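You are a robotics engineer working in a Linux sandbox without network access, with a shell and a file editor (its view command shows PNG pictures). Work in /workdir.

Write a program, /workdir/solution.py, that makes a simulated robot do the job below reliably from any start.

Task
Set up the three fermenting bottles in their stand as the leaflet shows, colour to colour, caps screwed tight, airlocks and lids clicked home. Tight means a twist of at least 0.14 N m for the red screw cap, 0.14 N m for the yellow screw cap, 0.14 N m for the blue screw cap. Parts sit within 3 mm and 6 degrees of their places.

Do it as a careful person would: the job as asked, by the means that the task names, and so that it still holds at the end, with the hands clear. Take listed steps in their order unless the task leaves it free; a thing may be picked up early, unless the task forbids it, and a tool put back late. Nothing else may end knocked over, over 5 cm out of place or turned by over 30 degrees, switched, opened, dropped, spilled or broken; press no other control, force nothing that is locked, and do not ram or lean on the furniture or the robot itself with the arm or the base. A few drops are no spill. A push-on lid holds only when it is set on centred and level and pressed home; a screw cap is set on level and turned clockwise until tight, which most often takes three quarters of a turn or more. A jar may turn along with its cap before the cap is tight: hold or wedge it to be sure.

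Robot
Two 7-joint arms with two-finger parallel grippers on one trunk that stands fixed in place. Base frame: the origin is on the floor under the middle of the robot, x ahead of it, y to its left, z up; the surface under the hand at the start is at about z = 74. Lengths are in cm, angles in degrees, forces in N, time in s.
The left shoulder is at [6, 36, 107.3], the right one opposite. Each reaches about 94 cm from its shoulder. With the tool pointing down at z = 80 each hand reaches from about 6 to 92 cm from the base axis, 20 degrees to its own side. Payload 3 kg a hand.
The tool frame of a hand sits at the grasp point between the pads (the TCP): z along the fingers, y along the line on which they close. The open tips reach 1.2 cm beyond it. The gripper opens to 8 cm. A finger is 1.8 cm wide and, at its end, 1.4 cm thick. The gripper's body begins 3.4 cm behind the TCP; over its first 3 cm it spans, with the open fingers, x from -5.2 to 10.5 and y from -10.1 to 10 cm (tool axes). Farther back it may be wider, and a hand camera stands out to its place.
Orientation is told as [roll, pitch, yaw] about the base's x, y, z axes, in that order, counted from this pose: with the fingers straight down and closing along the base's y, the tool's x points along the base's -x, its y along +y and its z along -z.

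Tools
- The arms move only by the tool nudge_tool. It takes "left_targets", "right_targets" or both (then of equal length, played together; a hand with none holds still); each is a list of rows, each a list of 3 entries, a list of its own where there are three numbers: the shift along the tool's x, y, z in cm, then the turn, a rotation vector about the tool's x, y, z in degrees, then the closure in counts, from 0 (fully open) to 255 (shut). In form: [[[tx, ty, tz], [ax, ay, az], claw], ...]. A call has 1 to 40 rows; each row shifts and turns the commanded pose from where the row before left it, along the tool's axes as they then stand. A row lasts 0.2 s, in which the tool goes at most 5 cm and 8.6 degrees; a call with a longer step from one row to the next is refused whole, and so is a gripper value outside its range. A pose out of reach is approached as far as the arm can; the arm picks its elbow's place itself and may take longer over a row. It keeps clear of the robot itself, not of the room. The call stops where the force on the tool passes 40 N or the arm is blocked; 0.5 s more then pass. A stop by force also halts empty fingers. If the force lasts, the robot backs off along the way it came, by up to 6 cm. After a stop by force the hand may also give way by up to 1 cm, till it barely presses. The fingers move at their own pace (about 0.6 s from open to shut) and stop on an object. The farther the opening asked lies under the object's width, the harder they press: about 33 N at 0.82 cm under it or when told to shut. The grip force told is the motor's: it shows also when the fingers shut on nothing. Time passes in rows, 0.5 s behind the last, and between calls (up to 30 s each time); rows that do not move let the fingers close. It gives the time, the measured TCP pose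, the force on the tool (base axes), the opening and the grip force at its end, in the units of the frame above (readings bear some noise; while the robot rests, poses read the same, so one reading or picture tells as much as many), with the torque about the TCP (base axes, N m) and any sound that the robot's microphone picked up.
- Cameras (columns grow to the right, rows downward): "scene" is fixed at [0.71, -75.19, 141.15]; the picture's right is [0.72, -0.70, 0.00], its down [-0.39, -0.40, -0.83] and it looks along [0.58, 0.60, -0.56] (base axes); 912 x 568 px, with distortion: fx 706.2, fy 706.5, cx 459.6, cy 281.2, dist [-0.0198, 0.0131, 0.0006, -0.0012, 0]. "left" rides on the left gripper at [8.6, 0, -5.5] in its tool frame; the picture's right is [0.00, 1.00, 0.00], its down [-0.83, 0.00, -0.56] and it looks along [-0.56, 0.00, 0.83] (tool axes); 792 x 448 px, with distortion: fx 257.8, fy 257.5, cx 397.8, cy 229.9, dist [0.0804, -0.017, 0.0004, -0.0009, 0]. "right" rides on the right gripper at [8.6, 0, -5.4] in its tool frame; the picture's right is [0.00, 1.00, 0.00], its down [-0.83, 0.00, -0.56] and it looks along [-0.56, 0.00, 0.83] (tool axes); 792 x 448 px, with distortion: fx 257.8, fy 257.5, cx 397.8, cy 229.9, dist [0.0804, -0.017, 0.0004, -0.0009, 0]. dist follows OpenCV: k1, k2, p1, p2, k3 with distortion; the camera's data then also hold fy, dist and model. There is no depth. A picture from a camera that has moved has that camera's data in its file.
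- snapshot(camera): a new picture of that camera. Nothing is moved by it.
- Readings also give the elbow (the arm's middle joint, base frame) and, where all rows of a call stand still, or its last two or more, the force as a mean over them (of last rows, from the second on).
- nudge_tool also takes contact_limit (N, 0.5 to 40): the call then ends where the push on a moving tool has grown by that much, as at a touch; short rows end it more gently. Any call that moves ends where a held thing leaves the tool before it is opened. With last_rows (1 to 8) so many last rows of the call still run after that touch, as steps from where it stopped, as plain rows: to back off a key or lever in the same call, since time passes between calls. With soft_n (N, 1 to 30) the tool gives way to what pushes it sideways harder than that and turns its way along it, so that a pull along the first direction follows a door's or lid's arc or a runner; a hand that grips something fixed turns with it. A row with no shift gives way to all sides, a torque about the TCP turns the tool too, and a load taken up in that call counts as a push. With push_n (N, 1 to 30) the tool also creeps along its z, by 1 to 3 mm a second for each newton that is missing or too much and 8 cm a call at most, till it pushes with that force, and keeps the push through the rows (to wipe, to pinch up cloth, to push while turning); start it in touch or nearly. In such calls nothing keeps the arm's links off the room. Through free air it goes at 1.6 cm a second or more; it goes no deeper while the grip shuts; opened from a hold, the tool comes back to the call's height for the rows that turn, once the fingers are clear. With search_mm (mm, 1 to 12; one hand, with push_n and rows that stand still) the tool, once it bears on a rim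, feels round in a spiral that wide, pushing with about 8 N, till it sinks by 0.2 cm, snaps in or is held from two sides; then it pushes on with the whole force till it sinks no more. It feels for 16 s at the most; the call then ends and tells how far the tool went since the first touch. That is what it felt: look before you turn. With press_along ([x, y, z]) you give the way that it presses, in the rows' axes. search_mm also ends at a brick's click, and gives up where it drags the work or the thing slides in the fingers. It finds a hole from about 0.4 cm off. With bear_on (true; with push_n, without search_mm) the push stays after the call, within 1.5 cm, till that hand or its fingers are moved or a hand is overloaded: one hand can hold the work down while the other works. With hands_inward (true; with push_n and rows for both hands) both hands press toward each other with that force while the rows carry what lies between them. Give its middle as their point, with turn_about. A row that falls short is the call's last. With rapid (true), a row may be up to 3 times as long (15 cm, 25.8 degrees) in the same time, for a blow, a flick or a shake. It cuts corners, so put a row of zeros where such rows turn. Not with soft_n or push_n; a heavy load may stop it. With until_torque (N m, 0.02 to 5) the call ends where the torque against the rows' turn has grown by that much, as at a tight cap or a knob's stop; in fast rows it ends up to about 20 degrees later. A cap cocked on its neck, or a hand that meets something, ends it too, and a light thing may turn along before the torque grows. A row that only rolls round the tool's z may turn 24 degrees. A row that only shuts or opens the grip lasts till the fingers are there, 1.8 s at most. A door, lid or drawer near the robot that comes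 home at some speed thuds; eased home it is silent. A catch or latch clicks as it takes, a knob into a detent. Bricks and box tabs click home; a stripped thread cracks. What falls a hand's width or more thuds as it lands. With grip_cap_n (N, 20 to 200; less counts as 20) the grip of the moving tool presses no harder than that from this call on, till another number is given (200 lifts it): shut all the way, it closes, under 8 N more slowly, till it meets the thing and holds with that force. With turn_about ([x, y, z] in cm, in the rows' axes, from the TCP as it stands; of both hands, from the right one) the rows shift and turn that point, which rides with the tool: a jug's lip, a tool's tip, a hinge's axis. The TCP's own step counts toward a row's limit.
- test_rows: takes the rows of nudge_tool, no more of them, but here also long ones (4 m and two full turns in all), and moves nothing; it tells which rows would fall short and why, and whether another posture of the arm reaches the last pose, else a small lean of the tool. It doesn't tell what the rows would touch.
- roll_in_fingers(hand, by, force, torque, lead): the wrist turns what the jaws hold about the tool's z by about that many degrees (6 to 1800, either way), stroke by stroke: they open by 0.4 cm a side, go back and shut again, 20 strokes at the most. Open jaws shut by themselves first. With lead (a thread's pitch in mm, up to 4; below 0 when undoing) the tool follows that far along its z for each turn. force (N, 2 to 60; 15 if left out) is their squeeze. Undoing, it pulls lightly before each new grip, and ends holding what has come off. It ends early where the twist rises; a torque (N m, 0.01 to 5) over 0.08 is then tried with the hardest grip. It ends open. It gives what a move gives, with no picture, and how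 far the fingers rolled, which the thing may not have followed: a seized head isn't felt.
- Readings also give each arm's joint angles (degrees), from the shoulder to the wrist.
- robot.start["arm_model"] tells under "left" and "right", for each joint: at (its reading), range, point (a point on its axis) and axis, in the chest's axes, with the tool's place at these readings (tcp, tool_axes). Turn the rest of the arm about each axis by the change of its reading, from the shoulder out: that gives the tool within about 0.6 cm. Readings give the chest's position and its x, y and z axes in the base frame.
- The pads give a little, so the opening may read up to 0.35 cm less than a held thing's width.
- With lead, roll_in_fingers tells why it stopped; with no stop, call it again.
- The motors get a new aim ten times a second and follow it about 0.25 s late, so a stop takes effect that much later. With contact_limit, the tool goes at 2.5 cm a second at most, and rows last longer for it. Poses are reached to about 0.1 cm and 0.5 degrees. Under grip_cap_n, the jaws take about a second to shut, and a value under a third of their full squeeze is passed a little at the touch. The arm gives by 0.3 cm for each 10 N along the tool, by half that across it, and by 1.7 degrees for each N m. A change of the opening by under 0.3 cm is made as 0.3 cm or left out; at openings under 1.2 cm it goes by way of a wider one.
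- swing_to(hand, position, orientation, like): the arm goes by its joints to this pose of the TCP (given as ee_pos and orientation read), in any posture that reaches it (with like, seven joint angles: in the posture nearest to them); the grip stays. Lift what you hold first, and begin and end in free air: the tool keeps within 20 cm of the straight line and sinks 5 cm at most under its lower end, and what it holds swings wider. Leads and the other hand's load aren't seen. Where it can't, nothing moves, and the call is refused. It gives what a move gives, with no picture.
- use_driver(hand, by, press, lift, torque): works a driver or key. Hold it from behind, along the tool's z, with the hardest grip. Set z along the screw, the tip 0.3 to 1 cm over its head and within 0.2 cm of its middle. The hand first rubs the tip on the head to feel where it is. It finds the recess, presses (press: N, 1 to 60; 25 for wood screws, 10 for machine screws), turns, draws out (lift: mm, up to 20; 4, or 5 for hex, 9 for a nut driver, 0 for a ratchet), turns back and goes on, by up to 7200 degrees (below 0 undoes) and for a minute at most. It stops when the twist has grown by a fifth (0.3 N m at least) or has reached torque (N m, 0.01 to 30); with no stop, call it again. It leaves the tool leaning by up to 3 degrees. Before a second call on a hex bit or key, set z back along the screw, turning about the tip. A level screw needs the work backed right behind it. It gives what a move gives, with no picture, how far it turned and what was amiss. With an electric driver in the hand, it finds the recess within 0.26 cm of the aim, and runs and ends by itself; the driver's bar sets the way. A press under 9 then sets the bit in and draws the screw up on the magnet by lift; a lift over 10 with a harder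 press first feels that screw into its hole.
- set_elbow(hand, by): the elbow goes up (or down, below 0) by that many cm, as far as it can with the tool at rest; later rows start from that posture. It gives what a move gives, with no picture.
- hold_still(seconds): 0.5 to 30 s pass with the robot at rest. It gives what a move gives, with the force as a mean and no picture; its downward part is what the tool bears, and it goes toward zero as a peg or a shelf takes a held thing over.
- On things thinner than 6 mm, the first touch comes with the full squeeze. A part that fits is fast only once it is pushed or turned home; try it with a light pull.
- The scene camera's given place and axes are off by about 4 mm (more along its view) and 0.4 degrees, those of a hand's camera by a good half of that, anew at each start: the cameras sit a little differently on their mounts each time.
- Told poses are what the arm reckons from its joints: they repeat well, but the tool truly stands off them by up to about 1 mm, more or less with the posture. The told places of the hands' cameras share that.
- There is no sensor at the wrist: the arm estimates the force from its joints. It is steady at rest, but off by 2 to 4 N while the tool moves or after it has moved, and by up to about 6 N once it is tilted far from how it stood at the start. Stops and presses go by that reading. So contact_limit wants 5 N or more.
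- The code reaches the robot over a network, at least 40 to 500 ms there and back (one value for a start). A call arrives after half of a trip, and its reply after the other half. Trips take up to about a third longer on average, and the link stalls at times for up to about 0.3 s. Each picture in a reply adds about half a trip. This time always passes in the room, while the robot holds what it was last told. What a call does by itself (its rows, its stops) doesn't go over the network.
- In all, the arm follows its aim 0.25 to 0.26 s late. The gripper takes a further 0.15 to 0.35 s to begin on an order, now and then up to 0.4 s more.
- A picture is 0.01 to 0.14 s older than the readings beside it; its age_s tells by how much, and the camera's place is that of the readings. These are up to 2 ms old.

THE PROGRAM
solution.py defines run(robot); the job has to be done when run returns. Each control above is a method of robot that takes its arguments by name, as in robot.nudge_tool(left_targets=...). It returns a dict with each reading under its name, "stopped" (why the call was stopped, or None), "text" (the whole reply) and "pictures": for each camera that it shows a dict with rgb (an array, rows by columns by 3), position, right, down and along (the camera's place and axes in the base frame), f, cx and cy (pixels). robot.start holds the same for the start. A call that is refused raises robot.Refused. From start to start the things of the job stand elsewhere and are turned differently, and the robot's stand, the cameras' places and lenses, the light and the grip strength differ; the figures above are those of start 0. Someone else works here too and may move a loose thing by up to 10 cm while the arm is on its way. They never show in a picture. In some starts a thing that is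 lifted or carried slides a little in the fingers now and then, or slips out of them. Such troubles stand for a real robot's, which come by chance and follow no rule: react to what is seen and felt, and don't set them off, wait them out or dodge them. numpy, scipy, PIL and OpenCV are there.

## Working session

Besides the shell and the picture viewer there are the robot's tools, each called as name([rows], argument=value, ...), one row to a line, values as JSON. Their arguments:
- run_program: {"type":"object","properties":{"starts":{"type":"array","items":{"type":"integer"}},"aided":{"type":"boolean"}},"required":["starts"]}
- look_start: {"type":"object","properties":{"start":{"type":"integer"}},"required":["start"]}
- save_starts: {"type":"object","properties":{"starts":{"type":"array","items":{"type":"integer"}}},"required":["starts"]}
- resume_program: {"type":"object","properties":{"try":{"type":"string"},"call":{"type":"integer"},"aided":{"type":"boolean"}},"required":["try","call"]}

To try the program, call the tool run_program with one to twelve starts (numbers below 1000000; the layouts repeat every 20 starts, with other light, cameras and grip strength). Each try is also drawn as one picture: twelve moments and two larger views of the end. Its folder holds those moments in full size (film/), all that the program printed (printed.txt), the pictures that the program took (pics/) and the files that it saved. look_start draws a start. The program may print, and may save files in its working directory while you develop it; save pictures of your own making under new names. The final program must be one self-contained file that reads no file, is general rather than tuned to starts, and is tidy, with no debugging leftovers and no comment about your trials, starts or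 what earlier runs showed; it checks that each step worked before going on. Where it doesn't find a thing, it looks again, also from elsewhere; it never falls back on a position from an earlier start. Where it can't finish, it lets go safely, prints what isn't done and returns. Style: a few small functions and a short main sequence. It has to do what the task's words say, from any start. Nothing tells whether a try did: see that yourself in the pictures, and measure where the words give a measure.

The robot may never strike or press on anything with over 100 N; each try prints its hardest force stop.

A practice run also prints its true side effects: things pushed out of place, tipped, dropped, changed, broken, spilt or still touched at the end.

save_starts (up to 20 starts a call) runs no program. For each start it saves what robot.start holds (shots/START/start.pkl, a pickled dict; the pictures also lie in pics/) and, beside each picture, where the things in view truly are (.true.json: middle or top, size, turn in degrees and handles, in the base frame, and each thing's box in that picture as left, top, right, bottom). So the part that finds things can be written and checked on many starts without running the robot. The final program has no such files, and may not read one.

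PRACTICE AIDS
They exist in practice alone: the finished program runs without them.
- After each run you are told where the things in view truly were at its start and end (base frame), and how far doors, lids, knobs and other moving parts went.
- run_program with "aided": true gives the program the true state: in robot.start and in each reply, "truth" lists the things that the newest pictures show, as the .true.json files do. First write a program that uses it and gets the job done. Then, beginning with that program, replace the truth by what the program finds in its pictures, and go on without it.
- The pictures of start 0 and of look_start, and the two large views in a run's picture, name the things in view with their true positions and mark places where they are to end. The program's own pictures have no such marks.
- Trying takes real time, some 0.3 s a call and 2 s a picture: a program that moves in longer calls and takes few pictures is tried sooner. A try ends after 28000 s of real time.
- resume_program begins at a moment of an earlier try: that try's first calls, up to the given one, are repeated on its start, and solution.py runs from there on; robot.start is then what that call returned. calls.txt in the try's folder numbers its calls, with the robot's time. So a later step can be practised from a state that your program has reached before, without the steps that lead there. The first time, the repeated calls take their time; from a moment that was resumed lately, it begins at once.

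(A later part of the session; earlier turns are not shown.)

run_program(starts=[20,21,22,23,24,25,26,27,28,29], aided=true)

```text
start 20: the program ran to its end; ended at 86 s after 56 calls; force stops 0; side effects: none; picture: runs/013_start20/film.png
truly, at the start (base frame, cm): bottle stand middle [66.2, 0.9, 75.5], turned -70.0 degrees; red brew bottle middle [44.9, 14.0, 80.3], turned 51.0 degrees; red neck ring middle [47.0, 23.5, 74.5], turned 170.0 degrees; airlock bell middle [72.8, -16.5, 75.5], turned -71.0 degrees; yellow brew bottle middle [71.7, 24.7, 80.3], turned -84.0 degrees; yellow neck ring middle [87.0, 22.8, 74.5], turned 130.0 degrees; airlock bell middle [53.2, -8.2, 75.5], turned 114.0 degrees; blue brew bottle middle [80.4, 36.4, 80.3], turned 73.0 degrees; blue neck ring middle [62.5, 34.3, 74.5], turned -2.0 degrees; airlock bell middle [76.1, -55.4, 75.5], turned -166.0 degrees; red screw cap middle [57.9, 22.5, 75.1], turned -71.0 degrees; red airlock middle [60.1, -54.8, 75.5], turned -18.0 degrees; red vented lid middle [50.5, -43.3, 75.0], turned 80.0 degrees; yellow screw cap middle [48.0, -2.6, 75.1], turned -46.0 degrees; yellow airlock middle [57.4, -32.2, 75.5], turned -10.0 degrees; yellow vented lid middle [80.2, -37.4, 75.0], turned -150.0 degrees
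truly, at the end (base frame, cm): bottle stand middle [66.2, 0.9, 75.5], turned -70.0 degrees; red brew bottle middle [44.9, 14.0, 80.3], turned 51.0 degrees; red neck ring middle [47.0, 23.5, 74.5], turned 170.0 degrees; airlock bell middle [72.8, -16.5, 75.5], turned -71.0 degrees; yellow brew bottle middle [71.7, 24.7, 80.3], turned -84.0 degrees; yellow neck ring middle [87.0, 22.8, 74.5], turned 130.0 degrees; airlock bell middle [53.2, -8.2, 75.5], turned 114.0 degrees; blue brew bottle middle [80.4, 36.4, 80.3], turned 73.0 degrees; blue neck ring middle [62.5, 34.3, 74.5], turned -2.0 degrees; airlock bell middle [76.1, -55.4, 75.5], turned -166.0 degrees; red screw cap middle [57.9, 22.5, 75.1], turned -71.0 degrees; red airlock middle [60.1, -54.8, 75.5], turned -18.0 degrees; red vented lid middle [50.5, -43.3, 75.0], turned 80.0 degrees; yellow screw cap middle [48.0, -2.6, 75.1], turned -46.0 degrees; yellow airlock middle [57.4, -32.2, 75.5], turned -10.0 degrees; yellow vented lid middle [80.2, -37.4, 75.0], turned -150.0 degrees

start 21: the program ran to its end; ended at 89 s after 56 calls; force stops 0; side effects: none; picture: runs/013_start21/film.png
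truly, at the start (base frame, cm): bottle stand middle [57.0, 4.0, 75.5], turned -90.0 degrees; red brew bottle middle [67.6, 39.0, 80.3], turned 93.0 degrees; red neck ring middle [58.8, 36.4, 74.5], turned -86.0 degrees; airlock bell middle [49.7, -24.6, 75.5], turned 83.0 degrees; yellow brew bottle middle [60.3, 23.6, 80.3], turned -49.0 degrees; yellow neck ring middle [45.1, -9.0, 74.5], turned 142.0 degrees; airlock bell middle [57.5, -27.9, 75.5], turned -60.0 degrees; blue brew bottle middle [45.2, 27.1, 80.3], turned 1.0 degrees; blue neck ring middle [67.5, 9.5, 74.5], turned 158.0 degrees; airlock bell middle [41.3, -16.3, 75.5], turned 115.0 degrees; red screw cap middle [44.2, 42.2, 75.1], turned -133.0 degrees; red airlock middle [65.3, -14.5, 75.5], turned -95.0 degrees; red vented lid middle [45.5, -1.6, 75.0], turned -105.0 degrees; yellow screw cap middle [42.6, 6.8, 75.1], turned -36.0 degrees; yellow airlock middle [54.2, -16.4, 75.5], turned -119.0 degrees; yellow vented lid middle [47.8, -31.5, 75.0], turned 41.0 degrees
truly, at the end (base frame, cm): bottle stand middle [57.0, 4.0, 75.5], turned -90.0 degrees; red neck ring middle [58.8, 36.4, 74.5], turned -86.0 degrees; airlock bell middle [49.7, -24.6, 75.5], turned 83.0 degrees; yellow brew bottle middle [60.3, 23.6, 80.3], turned -49.0 degrees; yellow neck ring middle [45.1, -9.0, 74.5], turned 142.0 degrees; airlock bell middle [57.5, -27.9, 75.5], turned -60.0 degrees; blue brew bottle middle [45.2, 27.1, 80.3], turned 1.0 degrees; blue neck ring middle [67.5, 9.5, 74.5], turned 158.0 degrees; airlock bell middle [41.3, -16.3, 75.5], turned 115.0 degrees; red screw cap middle [44.2, 42.2, 75.1], turned -133.0 degrees; red airlock middle [65.3, -14.5, 75.5], turned -95.0 degrees; red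 vented lid middle [45.5, -1.6, 75.0], turned -105.0 degrees; yellow screw cap middle [42.6, 6.8, 75.1], turned -36.0 degrees; yellow airlock middle [54.2, -16.4, 75.5], turned -119.0 degrees; yellow vented lid middle [47.8, -31.5, 75.0], turned 41.0 degrees; blue screw cap middle [41.9, 34.4, 75.1], turned 34.0 degrees

start 22: the program ran to its end; ended at 91 s after 56 calls; force stops 0; side effects: none; picture: runs/013_start22/film.png
truly, at the start (base frame, cm): bottle stand middle [60.8, 3.7, 75.5], turned -179.0 degrees; red brew bottle middle [68.1, 35.8, 80.3], turned -154.0 degrees; red neck ring middle [47.5, 22.9, 74.5], turned -156.0 degrees; airlock bell middle [64.2, 17.0, 75.5], turned -120.0 degrees; yellow brew bottle middle [84.1, 30.9, 80.3], turned -28.0 degrees; yellow neck ring middle [48.0, -8.6, 74.5], turned 15.0 degrees; airlock bell middle [69.2, -6.6, 75.5], turned -95.0 degrees; blue brew bottle middle [67.5, 24.7, 80.3], turned 86.0 degrees; blue neck ring middle [53.9, 14.2, 74.5], turned 110.0 degrees; airlock bell middle [54.5, -39.0, 75.5], turned -175.0 degrees; red screw cap middle [67.5, -11.7, 75.1], turned -67.0 degrees; red airlock middle [75.2, -24.3, 75.5], turned 156.0 degrees; red vented lid middle [69.1, -50.4, 75.0], turned -69.0 degrees; yellow screw cap middle [51.3, 39.2, 75.1], turned 52.0 degrees; yellow airlock middle [54.8, -21.5, 75.5], turned -132.0 degrees; yellow vented lid middle [62.5, -23.1, 75.0], turned 159.0 degrees
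truly, at the end (base frame, cm): bottle stand middle [60.8, 3.7, 75.5], turned -179.0 degrees; red brew bottle middle [68.1, 35.8, 80.3], turned -154.0 degrees; red neck ring middle [47.5, 22.9, 74.5], turned -156.0 degrees; airlock bell middle [64.2, 17.0, 75.5], turned -120.0 degrees; yellow brew bottle middle [84.1, 30.9, 80.3], turned -28.0 degrees; yellow neck ring middle [48.0, -8.6, 74.5], turned 15.0 degrees; airlock bell middle [69.2, -6.6, 75.5], turned -95.0 degrees; blue brew bottle middle [67.5, 24.7, 80.3], turned 86.0 degrees; blue neck ring middle [53.9, 14.2, 74.5], turned 110.0 degrees; airlock bell middle [54.5, -39.0, 75.5], turned -175.0 degrees; red screw cap middle [67.5, -11.7, 75.1], turned -67.0 degrees; red airlock middle [75.2, -24.3, 75.5], turned 156.0 degrees; red vented lid middle [69.1, -50.4, 75.0], turned -69.0 degrees; yellow screw cap middle [51.3, 39.2, 75.1], turned 52.0 degrees; yellow airlock middle [54.8, -21.5, 75.5], turned -132.0 degrees; yellow vented lid middle [62.5, -23.1, 75.0], turned 159.0 degrees

start 23: the program ran to its end; ended at 76 s after 56 calls; force stops 0; side effects: none; picture: runs/013_start23/film.png
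truly, at the start (base frame, cm): bottle stand middle [61.3, -13.8, 75.5], turned -7.0 degrees; red brew bottle middle [77.4, 21.9, 80.3], turned 89.0 degrees; red neck ring middle [50.6, 37.3, 74.5], turned 46.0 degrees; airlock bell middle [69.1, -53.7, 75.5], turned -53.0 degrees; yellow brew bottle middle [67.2, 8.4, 80.3], turned 153.0 degrees; yellow neck ring middle [63.6, -3.0, 74.5], turned -119.0 degrees; airlock bell middle [66.5, -36.1, 75.5], turned 32.0 degrees; blue brew bottle middle [86.4, 29.0, 80.3], turned 136.0 degrees; blue neck ring middle [56.0, -0.1, 74.5], turned -138.0 degrees; airlock bell middle [64.4, -24.5, 75.5], turned -112.0 degrees; red screw cap middle [62.2, 29.7, 75.1], turned 173.0 degrees; red airlock middle [82.0, -51.7, 75.5], turned 137.0 degrees; red vented lid middle [47.6, -41.7, 75.0], turned -126.0 degrees; yellow screw cap middle [48.7, 29.7, 75.1], turned 49.0 degrees; yellow airlock middle [57.8, -40.3, 75.5], turned 162.0 degrees; yellow vented lid middle [60.1, -49.6, 75.0], turned 174.0 degrees
truly, at the end (base frame, cm): bottle stand middle [61.3, -13.8, 75.5], turned -7.0 degrees; red brew bottle middle [77.4, 21.9, 80.3], turned 89.0 degrees; red neck ring middle [50.6, 37.3, 74.5], turned 46.0 degrees; airlock bell middle [69.1, -53.7, 75.5], turned -53.0 degrees; yellow brew bottle middle [67.2, 8.4, 80.3], turned 153.0 degrees; yellow neck ring middle [63.6, -3.0, 74.5], turned -119.0 degrees; airlock bell middle [66.5, -36.1, 75.5], turned 32.0 degrees; blue brew bottle middle [86.4, 29.0, 80.3], turned 136.0 degrees; blue neck ring middle [56.0, -0.1, 74.5], turned -138.0 degrees; airlock bell middle [64.4, -24.5, 75.5], turned -112.0 degrees; red screw cap middle [62.2, 29.7, 75.1], turned 173.0 degrees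; red airlock middle [82.0, -51.7, 75.5], turned 137.0 degrees; red vented lid middle [47.6, -41.7, 75.0], turned -126.0 degrees; yellow screw cap middle [48.7, 29.7, 75.1], turned 49.0 degrees; yellow airlock middle [57.8, -40.3, 75.5], turned 162.0 degrees; yellow vented lid middle [60.1, -49.6, 75.0], turned 174.0 degrees

start 24: the program ran to its end; ended at 76 s after 56 calls; force stops 0; side effects: none; picture: runs/013_start24/film.png
truly, at the start (base frame, cm): bottle stand middle [54.7, -7.4, 75.5], turned -147.0 degrees; red brew bottle middle [73.8, 38.1, 80.3], turned -133.0 degrees; red neck ring middle [61.1, 15.1, 74.5], turned -111.0 degrees; airlock bell middle [55.9, -24.2, 75.5], turned 126.0 degrees; yellow brew bottle middle [73.0, 28.9, 80.3], turned 131.0 degrees; yellow neck ring middle [41.2, 8.7, 74.5], turned -132.0 degrees; airlock bell middle [54.6, -40.3, 75.5], turned 13.0 degrees; blue brew bottle middle [54.1, 29.0, 80.3], turned 138.0 degrees; blue neck ring middle [53.2, 7.5, 74.5], turned -103.0 degrees; airlock bell middle [49.2, -22.2, 75.5], turned -88.0 degrees; red screw cap middle [41.3, 35.3, 75.1], turned -67.0 degrees; red airlock middle [67.3, -49.8, 75.5], turned 82.0 degrees; red vented lid middle [43.8, -32.2, 75.0], turned -100.0 degrees; yellow screw cap middle [65.3, 41.3, 75.1], turned -80.0 degrees; yellow airlock middle [72.0, -36.9, 75.5], turned 94.0 degrees; yellow vented lid middle [44.2, -41.0, 75.0], turned 122.0 degrees
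truly, at the end (base frame, cm): bottle stand middle [54.7, -7.4, 75.5], turned -147.0 degrees; red brew bottle middle [73.8, 38.1, 80.3], turned -133.0 degrees; red neck ring middle [61.1, 15.1, 74.5], turned -111.0 degrees; airlock bell middle [55.9, -24.2, 75.5], turned 126.0 degrees; yellow brew bottle middle [73.0, 28.9, 80.3], turned 131.0 degrees; yellow neck ring middle [41.2, 8.7, 74.5], turned -132.0 degrees; airlock bell middle [54.6, -40.3, 75.5], turned 13.0 degrees; blue brew bottle middle [54.1, 29.0, 80.3], turned 138.0 degrees; blue neck ring middle [53.2, 7.5, 74.5], turned -103.0 degrees; airlock bell middle [49.2, -22.2, 75.5], turned -88.0 degrees; red screw cap middle [41.3, 35.3, 75.1], turned -67.0 degrees; red airlock middle [67.3, -49.8, 75.5], turned 82.0 degrees; red vented lid middle [43.8, -32.2, 75.0], turned -100.0 degrees; yellow screw cap middle [65.3, 41.3, 75.1], turned -80.0 degrees; yellow airlock middle [72.0, -36.9, 75.5], turned 94.0 degrees; yellow vented lid middle [44.2, -41.0, 75.0], turned 122.0 degrees

start 25: the program ran to its end; ended at 81 s after 56 calls; force stops 0; side effects: none; picture: runs/013_start25/film.png
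truly, at the start (base frame, cm): bottle stand middle [40.1, -15.0, 75.5], turned 117.0 degrees; red brew bottle middle [54.9, -22.1, 80.3], turned -23.0 degrees; red neck ring middle [58.1, 11.5, 74.5], turned -42.0 degrees; airlock bell middle [35.2, -64.9, 75.5], turned -105.0 degrees; yellow brew bottle middle [69.0, 16.8, 80.3], turned -21.0 degrees; yellow neck ring middle [54.5, -12.6, 74.5], turned -140.0 degrees; airlock bell middle [50.5, -54.0, 75.5], turned 145.0 degrees; blue brew bottle middle [55.5, -3.1, 80.3], turned -173.0 degrees; blue neck ring middle [49.9, 13.5, 74.5], turned 50.0 degrees; airlock bell middle [38.7, -32.4, 75.5], turned -31.0 degrees; red screw cap middle [42.7, 11.2, 75.1], turned 125.0 degrees; red airlock middle [68.2, -65.4, 75.5], turned 118.0 degrees; red vented lid middle [47.0, -34.5, 75.0], turned 180.0 degrees; yellow screw cap middle [40.5, 17.7, 75.1], turned 94.0 degrees; yellow airlock middle [60.2, -70.7, 75.5], turned -115.0 degrees; yellow vented lid middle [35.5, -47.8, 75.0], turned -60.0 degrees
truly, at the end (base frame, cm): bottle stand middle [40.1, -15.0, 75.5], turned 117.0 degrees; red brew bottle middle [54.9, -22.1, 80.3], turned -23.0 degrees; red neck ring middle [58.1, 11.5, 74.5], turned -42.0 degrees; airlock bell middle [35.2, -64.9, 75.5], turned -105.0 degrees; yellow brew bottle middle [69.0, 16.8, 80.3], turned -21.0 degrees; yellow neck ring middle [54.5, -12.6, 74.5], turned -140.0 degrees; airlock bell middle [50.5, -54.0, 75.5], turned 145.0 degrees; blue brew bottle middle [55.5, -3.1, 80.3], turned -173.0 degrees; blue neck ring middle [49.9, 13.5, 74.5], turned 50.0 degrees; airlock bell middle [38.7, -32.4, 75.5], turned -31.0 degrees; red screw cap middle [42.7, 11.2, 75.1], turned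 125.0 degrees; red airlock middle [68.2, -65.4, 75.5], turned 118.0 degrees; red vented lid middle [47.0, -34.5, 75.0], turned 180.0 degrees; yellow airlock middle [60.2, -70.7, 75.5], turned -115.0 degrees; yellow vented lid middle [35.5, -47.8, 75.0], turned -60.0 degrees; blue airlock middle [54.5, -30.9, 75.5], turned -118.0 degrees

start 26: the program ran to its end; ended at 80 s after 56 calls; force stops 0; side effects: none; picture: runs/013_start26/film.png
truly, at the start (base frame, cm): bottle stand middle [59.2, 4.4, 75.5], turned 3.0 degrees; red brew bottle middle [71.0, 22.5, 80.3], turned -128.0 degrees; red neck ring middle [59.7, 29.2, 74.5], turned 59.0 degrees; airlock bell middle [69.1, -12.6, 75.5], turned 30.0 degrees; yellow brew bottle middle [55.6, 37.6, 80.3], turned 22.0 degrees; yellow neck ring middle [43.3, -11.1, 74.5], turned 38.0 degrees; airlock bell middle [65.7, -32.3, 75.5], turned 170.0 degrees; blue brew bottle middle [48.8, 28.3, 80.3], turned -104.0 degrees; blue neck ring middle [74.3, 35.1, 74.5], turned 74.0 degrees; airlock bell middle [63.8, -5.1, 75.5], turned -139.0 degrees; red screw cap middle [45.9, 21.0, 75.1], turned -119.0 degrees; red airlock middle [79.2, -51.5, 75.5], turned -170.0 degrees; red vented lid middle [52.2, -17.0, 75.0], turned -10.0 degrees; yellow screw cap middle [51.8, 14.4, 75.1], turned 5.0 degrees; yellow airlock middle [70.1, -6.4, 75.5], turned -36.0 degrees; yellow vented lid middle [63.4, -54.5, 75.0], turned -120.0 degrees
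truly, at the end (base frame, cm): bottle stand middle [59.2, 4.4, 75.5], turned 3.0 degrees; red brew bottle middle [71.0, 22.5, 80.3], turned -128.0 degrees; red neck ring middle [59.7, 29.2, 74.5], turned 59.0 degrees; airlock bell middle [69.1, -12.6, 75.5], turned 30.0 degrees; yellow neck ring middle [43.3, -11.1, 74.5], turned 38.0 degrees; airlock bell middle [65.7, -32.3, 75.5], turned 170.0 degrees; blue brew bottle middle [48.8, 28.3, 80.3], turned -104.0 degrees; blue neck ring middle [74.3, 35.1, 74.5], turned 74.0 degrees; airlock bell middle [63.8, -5.1, 75.5], turned -139.0 degrees; red screw cap middle [45.9, 21.0, 75.1], turned -119.0 degrees; red airlock middle [79.2, -51.5, 75.5], turned -170.0 degrees; red vented lid middle [52.2, -17.0, 75.0], turned -10.0 degrees; yellow screw cap middle [51.8, 14.4, 75.1], turned 5.0 degrees; yellow airlock middle [70.1, -6.4, 75.5], turned -36.0 degrees; yellow vented lid middle [63.4, -54.5, 75.0], turned -120.0 degrees; blue screw cap middle [58.3, 21.3, 75.1], turned 177.0 degrees

start 27: the program ran to its end; ended at 93 s after 56 calls; force stops 0; side effects: none; picture: runs/013_start27/film.png
truly, at the start (base frame, cm): bottle stand middle [57.0, -16.0, 75.5], turned -90.0 degrees; red brew bottle middle [56.4, 17.4, 80.3], turned 134.0 degrees; red neck ring middle [65.2, 2.7, 74.5], turned -40.0 degrees; airlock bell middle [41.1, -31.4, 75.5], turned -101.0 degrees; yellow brew bottle middle [73.5, 10.9, 80.3], turned 167.0 degrees; yellow neck ring middle [45.5, 3.3, 74.5], turned -5.0 degrees; airlock bell middle [50.6, -51.7, 75.5], turned -91.0 degrees; blue brew bottle middle [57.0, 8.4, 80.3], turned -80.0 degrees; blue neck ring middle [78.2, 19.5, 74.5], turned 55.0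 degrees; airlock bell middle [56.6, -48.7, 75.5], turned -116.0 degrees; red screw cap middle [44.0, -19.6, 75.1], turned 70.0 degrees; red airlock middle [67.0, -33.5, 75.5], turned -107.0 degrees; red vented lid middle [49.8, -57.1, 75.0], turned 126.0 degrees; yellow screw cap middle [48.2, -2.8, 75.1], turned -96.0 degrees; yellow airlock middle [67.1, -20.9, 75.5], turned 79.0 degrees; yellow vented lid middle [54.6, -33.5, 75.0], turned -7.0 degrees
truly, at the end (base frame, cm): bottle stand middle [57.0, -16.0, 75.5], turned -90.0 degrees; red brew bottle middle [56.4, 17.4, 80.3], turned 134.0 degrees; red neck ring middle [65.2, 2.7, 74.5], turned -40.0 degrees; airlock bell middle [41.1, -31.4, 75.5], turned -101.0 degrees; yellow brew bottle middle [73.5, 10.9, 80.3], turned 167.0 degrees; yellow neck ring middle [45.5, 3.3, 74.5], turned -5.0 degrees; airlock bell middle [50.6, -51.7, 75.5], turned -91.0 degrees; blue brew bottle middle [57.0, 8.4, 80.3], turned -80.0 degrees; blue neck ring middle [78.2, 19.5, 74.5], turned 55.0 degrees; airlock bell middle [56.6, -48.7, 75.5], turned -116.0 degrees; red screw cap middle [44.0, -19.6, 75.1], turned 70.0 degrees; red airlock middle [67.0, -33.5, 75.5], turned -107.0 degrees; red vented lid middle [49.8, -57.1, 75.0], turned 126.0 degrees; yellow screw cap middle [48.2, -2.8, 75.1], turned -96.0 degrees; yellow airlock middle [67.1, -20.9, 75.5], turned 79.0 degrees; yellow vented lid middle [54.6, -33.5, 75.0], turned -7.0 degrees

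start 28: the program ran to its end; ended at 81 s after 56 calls; force stops 0; side effects: none; picture: runs/013_start28/film.png
truly, at the start (base frame, cm): bottle stand middle [61.6, -9.7, 75.5], turned -90.0 degrees; red brew bottle middle [60.9, 20.3, 80.3], turned 3.0 degrees; red neck ring middle [68.9, 16.0, 74.5], turned -134.0 degrees; airlock bell middle [47.0, -37.9, 75.5], turned -150.0 degrees; yellow brew bottle middle [86.8, 15.8, 80.3], turned 76.0 degrees; yellow neck ring middle [80.4, 32.8, 74.5], turned 42.0 degrees; airlock bell middle [54.7, -29.3, 75.5], turned -136.0 degrees; blue brew bottle middle [70.8, 0.5, 80.3], turned 97.0 degrees; blue neck ring middle [83.6, 24.8, 74.5], turned -47.0 degrees; airlock bell middle [54.4, -33.2, 75.5], turned -9.0 degrees; red screw cap middle [47.1, -1.2, 75.1], turned -65.0 degrees; red airlock middle [62.8, -59.9, 75.5], turned 33.0 degrees; red vented lid middle [54.5, -43.3, 75.0], turned -49.0 degrees; yellow screw cap middle [55.5, 8.0, 75.1], turned -64.0 degrees; yellow airlock middle [48.2, -16.5, 75.5], turned -57.0 degrees; yellow vented lid middle [46.1, -24.6, 75.0], turned 168.0 degrees
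truly, at the end (base frame, cm): bottle stand middle [61.6, -9.7, 75.5], turned -90.0 degrees; red brew bottle middle [60.9, 20.3, 80.3], turned 3.0 degrees; red neck ring middle [68.9, 16.0, 74.5], turned -134.0 degrees; airlock bell middle [47.0, -37.9, 75.5], turned -150.0 degrees; yellow brew bottle middle [86.8, 15.8, 80.3], turned 76.0 degrees; yellow neck ring middle [80.4, 32.8, 74.5], turned 42.0 degrees; airlock bell middle [54.7, -29.3, 75.5], turned -136.0 degrees; blue brew bottle middle [70.8, 0.5, 80.3], turned 97.0 degrees; blue neck ring middle [83.6, 24.8, 74.5], turned -47.0 degrees; airlock bell middle [54.4, -33.2, 75.5], turned -9.0 degrees; red screw cap middle [47.1, -1.2, 75.1], turned -65.0 degrees; red airlock middle [62.8, -59.9, 75.5], turned 33.0 degrees; red vented lid middle [54.5, -43.3, 75.0], turned -49.0 degrees; yellow screw cap middle [55.5, 8.0, 75.1], turned -64.0 degrees; yellow airlock middle [48.2, -16.5, 75.5], turned -57.0 degrees; yellow vented lid middle [46.1, -24.6, 75.0], turned 168.0 degrees

start 29: the program ran to its end; ended at 80 s after 56 calls; force stops 0; side effects: none; picture: runs/013_start29/film.png
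truly, at the start (base frame, cm): bottle stand middle [59.5, -1.0, 75.5], turned -85.0 degrees; red brew bottle middle [68.5, 41.6, 80.3], turned -160.0 degrees; red neck ring middle [56.9, 18.8, 74.5], turned 95.0 degrees; airlock bell middle [63.9, -20.8, 75.5], turned -135.0 degrees; yellow brew bottle middle [58.5, 39.2, 80.3], turned -26.0 degrees; yellow neck ring middle [70.8, -5.0, 74.5], turned -134.0 degrees; airlock bell middle [57.9, -30.8, 75.5], turned 96.0 degrees; blue brew bottle middle [69.8, 29.4, 80.3], turned -115.0 degrees; blue neck ring middle [77.9, 30.4, 74.5], turned 153.0 degrees; airlock bell middle [46.1, -23.8, 75.5], turned 48.0 degrees; red screw cap middle [48.4, 7.3, 75.1], turned -126.0 degrees; red airlock middle [81.9, -40.9, 75.5], turned 139.0 degrees; red vented lid middle [47.8, -2.9, 75.0], turned 79.0 degrees; yellow screw cap middle [56.5, 25.7, 75.1], turned 63.0 degrees; yellow airlock middle [53.5, -21.1, 75.5], turned 64.0 degrees; yellow vented lid middle [58.2, -43.7, 75.0], turned 138.0 degrees
truly, at the end (base frame, cm): bottle stand middle [59.5, -1.0, 75.5], turned -85.0 degrees; red brew bottle middle [68.5, 41.6, 80.3], turned -160.0 degrees; red neck ring middle [56.9, 18.8, 74.5], turned 95.0 degrees; airlock bell middle [63.9, -20.8, 75.5], turned -135.0 degrees; yellow brew bottle middle [58.5, 39.2, 80.3], turned -26.0 degrees; yellow neck ring middle [70.8, -5.0, 74.5], turned -134.0 degrees; airlock bell middle [57.9, -30.8, 75.5], turned 96.0 degrees; blue brew bottle middle [69.8, 29.4, 80.3], turned -115.0 degrees; blue neck ring middle [77.9, 30.4, 74.5], turned 153.0 degrees; airlock bell middle [46.1, -23.8, 75.5], turned 48.0 degrees; red screw cap middle [48.4, 7.3, 75.1], turned -126.0 degrees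; red airlock middle [81.9, -40.9, 75.5], turned 139.0 degrees; red vented lid middle [47.8, -2.9, 75.0], turned 79.0 degrees; yellow screw cap middle [56.5, 25.7, 75.1], turned 63.0 degrees; yellow airlock middle [53.5, -21.1, 75.5], turned 64.0 degrees; yellow vented lid middle [58.2, -43.7, 75.0], turned 138.0 degrees
```

```bash
cd /workdir && ls && ls dev runs && cat dev/base.py && cat dev/util.py && cat dev/mont.py && cat dev/e7.py
```

```text
dev
pics
runs
shots
solution.py
start0
dev:
base.py
e1.py
e2.py
e3.py
e4.py
e5.py
e6.py
e7.py
mont.py
util.py

runs:
002_start1
003_start0
004_start0
005_start0
006_start0
007_start0
008_start0
009_start0
010_start0
011_start0
012_start5
013_start20
013_start21
013_start22
013_start23
013_start24
013_start25
013_start26
013_start27
013_start28
013_start29
import numpy as np, cv2, time
from scipy.spatial.transform import Rotation as Rot
np.set_printoptions(precision=2, suppress=True, linewidth=200)
R0 = np.diag([-1.0, 1.0, -1.0])
Z=[0,0,0]
def ori(roll=0, pitch=0, yaw=0):
    return Rot.from_euler('xyz', [roll, pitch, yaw], degrees=True).as_matrix() @ R0
def euler(R):
    return Rot.from_matrix(R @ R0).as_euler('xyz', degrees=True)
LOG=open('log.txt','w')
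def log(*a): print(*a, file=LOG, flush=True)
class Arm:
    def __init__(s, robot, name):
        s.robot, s.name = robot, name
        s.take(robot.start); s.cp, s.cR = s.p, s.R
        s.claw = 0 if s.r[name+'_opening']>7.9 else 255
    def take(s, r):
        s.r = r
        s.p = np.array(r[s.name + '_ee_pos'], float)
        s.R = ori(*r[s.name + '_orientation'])
        return r
    def sync(s): s.cp, s.cR = s.p, s.R
    def show(A, tag):
        r = A.r; n = A.name
        log(tag, r['time_s'], A.p, euler(A.R), r[n+'_wrist_force'], r[n+'_ft_torque'], r[n+'_opening'], r[n+'_gripper_force'], (r['stopped'] or '')[:90], {k:v for k,v in r.items() if not k.startswith(('left_','right_','chest','stop')) and 'joints allow' not in k and k not in ('text','truth','pictures','time_s','stopped')})
    def rows(s, ways, step=4.5, turn=8.0):
        p, R, rows = s.cp, s.cR, []
        for q, Q in ways:
            q = np.array(q, float); Q = R if Q is None else Q
            rv = Rot.from_matrix(R.T @ Q).as_rotvec(degrees=True)
            n = max(1, int(np.ceil(max(np.linalg.norm(q - p) / step, np.linalg.norm(rv) / turn))))
            d = (q - p) / n
            for i in range(n):
                rows.append([(R.T @ d).tolist(), (rv / n).tolist(), s.claw])
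                R = R @ Rot.from_rotvec(rv / n, degrees=True).as_matrix()
            p = q
        s.cp, s.cR = p, R
        return rows
    def send(s, rows, **kw):
        for i in range(0, len(rows), 40):
            r = s.take(s.robot.nudge_tool(**{s.name + '_targets': rows[i:i + 40]}, **kw))
            if r['stopped']: break
        if r['stopped'] or 'push_n' in kw or np.linalg.norm(s.p-s.cp)>0.3: s.sync()
        return r
    def go(s, p, R=None, step=4.5, turn=8.0, **kw):
        r = s.send(s.rows([(p, R)], step, turn), **kw)
        if not kw:
            s.cp = s.cp + 0.3*(s.p-s.cp); s.cR = s.cR @ Rot.from_rotvec(0.3*Rot.from_matrix(s.cR.T@s.R).as_rotvec()).as_matrix()
        return r
    def up(s, z): return s.go([s.cp[0], s.cp[1], z])
    def grip(s, claw, **kw):
        s.claw = claw
        return s.send([[Z,Z,claw]], **kw)
    def width(s, w): return s.grip(int(round(255*(1-w/8))))
    def snap(s): return s.robot.snapshot(camera=s.name)
import numpy as np, cv2, json, glob
def load(f):
    d = json.load(open(f[:-4] + '.json')); d = {k: (np.array(v) if isinstance(v, list) else v) for k, v in d.items()}
    d['rgb'] = cv2.imread(f)[:, :, ::-1].copy(); return d
def proj(d, P):
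    P = np.asarray(P, float) - d['position']
    x, y, z = P @ d['right'], P @ d['down'], P @ d['along']
    x, y = x / z, y / z; k1, k2, p1, p2, k3 = d['dist']; r2 = x * x + y * y
    k = 1 + k1 * r2 + k2 * r2 ** 2 + k3 * r2 ** 3
    return np.stack([d['f'] * (x * k + 2 * p1 * x * y + p2 * (r2 + 2 * x * x)) + d['cx'], d['fy'] * (y * k + p1 * (r2 + 2 * y * y) + 2 * p2 * x * y) + d['cy']], -1)
def rect(d, o, u, v, ur, vr, s=60, grid=1.0):
    a = np.arange(ur[0], ur[1], 1 / s); b = np.arange(vr[1], vr[0], -1 / s)
    P = np.array(o, float) + a[None, :, None] * np.array(u, float) + b[:, None, None] * np.array(v, float)
    uv = proj(d, P).astype(np.float32)
    im = cv2.remap(d['rgb'][:, :, ::-1], uv[..., 0], uv[..., 1], cv2.INTER_CUBIC)
    if grid:
        ov = im.copy()
        for g in np.arange(np.ceil(ur[0]), ur[1], grid):
            x = int((g - ur[0]) * s); cv2.line(ov, (x, 0), (x, im.shape[0]), (255, 255, 255), 1); cv2.putText(im, f'{g:g}', (x + 2, 12), 0, 0.45, (255, 255, 255), 1)
        for g in np.arange(np.ceil(vr[0]), vr[1], grid):
            y = int((vr[1] - g) * s); cv2.line(ov, (0, y), (im.shape[1], y), (255, 255, 255), 1); cv2.putText(im, f'{g:g}', (2, y - 2), 0, 0.45, (255, 255, 255), 1)
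        im = cv2.addWeighted(im, 0.7, ov, 0.3, 0)
    return im
def tile(ims, n):
    h = max(i.shape[0] for i in ims); w = max(i.shape[1] for i in ims)
    ims = [cv2.copyMakeBorder(i, 0, h - i.shape[0], 0, w - i.shape[1], 0) for i in ims]
    while len(ims) % n: ims.append(ims[0] * 0)
    return np.vstack([np.hstack(ims[i:i + n]) for i in range(0, len(ims), n)])
import sys,glob,cv2,numpy as np
sys.path.insert(0,'/workdir/dev')
from util import tile
# usage: mont.py rundir first last [scale] [cols] [x0 x1]
d=glob.glob(f'/workdir/runs/{sys.argv[1]}*')[0]
fs=[f for f in sorted(glob.glob(d+'/pics/*.png'),key=lambda f:int(f.split('/')[-1].split('_')[0])) if '/000_' not in f]
fs=fs[int(sys.argv[2]):int(sys.argv[3])]
sc=float(sys.argv[4]) if len(sys.argv)>4 else 0.5
n=int(sys.argv[5]) if len(sys.argv)>5 else 4
ims=[]
for f in fs:
    im=cv2.imread(f)
    if 'scene' not in f: im=cv2.rotate(im,cv2.ROTATE_180)
    if len(sys.argv)>6: im=im[:,int(sys.argv[6]):int(sys.argv[7])]
    im=cv2.resize(im,None,fx=sc,fy=sc,interpolation=cv2.INTER_AREA); cv2.putText(im,f.split('/')[-1][:-4],(3,im.shape[0]-5),0,.45,(255,255,255),1); ims.append(im)
cv2.imwrite('/tmp/a.png',tile(ims,n))
import pickle
def both(robot, L, R, pl, pr):
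    a, b = L.rows([(pl, ori())]), R.rows([(pr, ori())])
    n = max(len(a), len(b)); a += [[Z,Z,0]]*(n-len(a)); b += [[Z,Z,0]]*(n-len(b))
    r = robot.nudge_tool(left_targets=a, right_targets=b); L.take(r); R.take(r)
def run(robot):
    R = Arm(robot, 'right'); L = Arm(robot, 'left'); data=[]; truth={}
    def snap(A, tag):
        r=A.snap(); pic=dict(r['pictures'][A.name]); pic.pop('rgb')
        data.append(dict(tag=tag, arm=A.name, p=A.p, R=A.R, pic=pic, truth=r['truth']))
    both(robot,L,R,[L.p[0],L.p[1],111],[R.p[0],R.p[1],111])
    for x,y in [(42,(6,-24)),(42,(34,-54)),(62,(34,-54)),(62,(6,-24))]:
        both(robot,L,R,[x,y[0],111],[x,y[1],111]); snap(L,'survey'); snap(R,'survey')
    both(robot,L,R,[40,45,108],[40,-45,108])
    c=[t for t in robot.start['truth'] if t['name']=='bottle stand'][0]['centre']
    for A,sg in ((L,-1),(R,1)):
        A.go([c[0]-2,c[1],104],ori(0,0,0))
        az=np.degrees(np.arctan2(c[1]+sg*36,c[0]-6))
        for yaw,pitch,z in [(-90,0,93),(0,0,93),(90,0,93),(180,0,93),(90,25,95),(0,-25,97)]:
            A.go([c[0]-2,c[1],z],ori(0,pitch,az+sg*yaw)); A.send([[Z,Z,0]]); snap(A,'cal')
        A.up(104); A.go([40,-sg*45,108],ori())
    pickle.dump(data,open('data.pkl','wb'))
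```

View /workdir/start0/pics/000_scene.png

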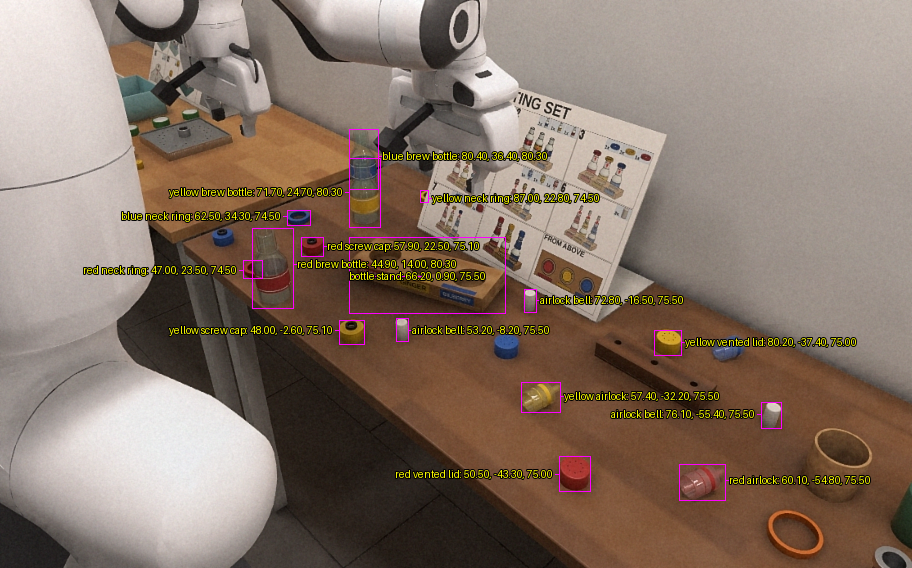

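```bash
cd /workdir && python dev/mont.py 013_start20 0 8 0.8 2 && cp /tmp/a.png /tmp/b.png && python dev/mont.py 013_start20 8 20 0.55 3
```

```text
(no output)
```

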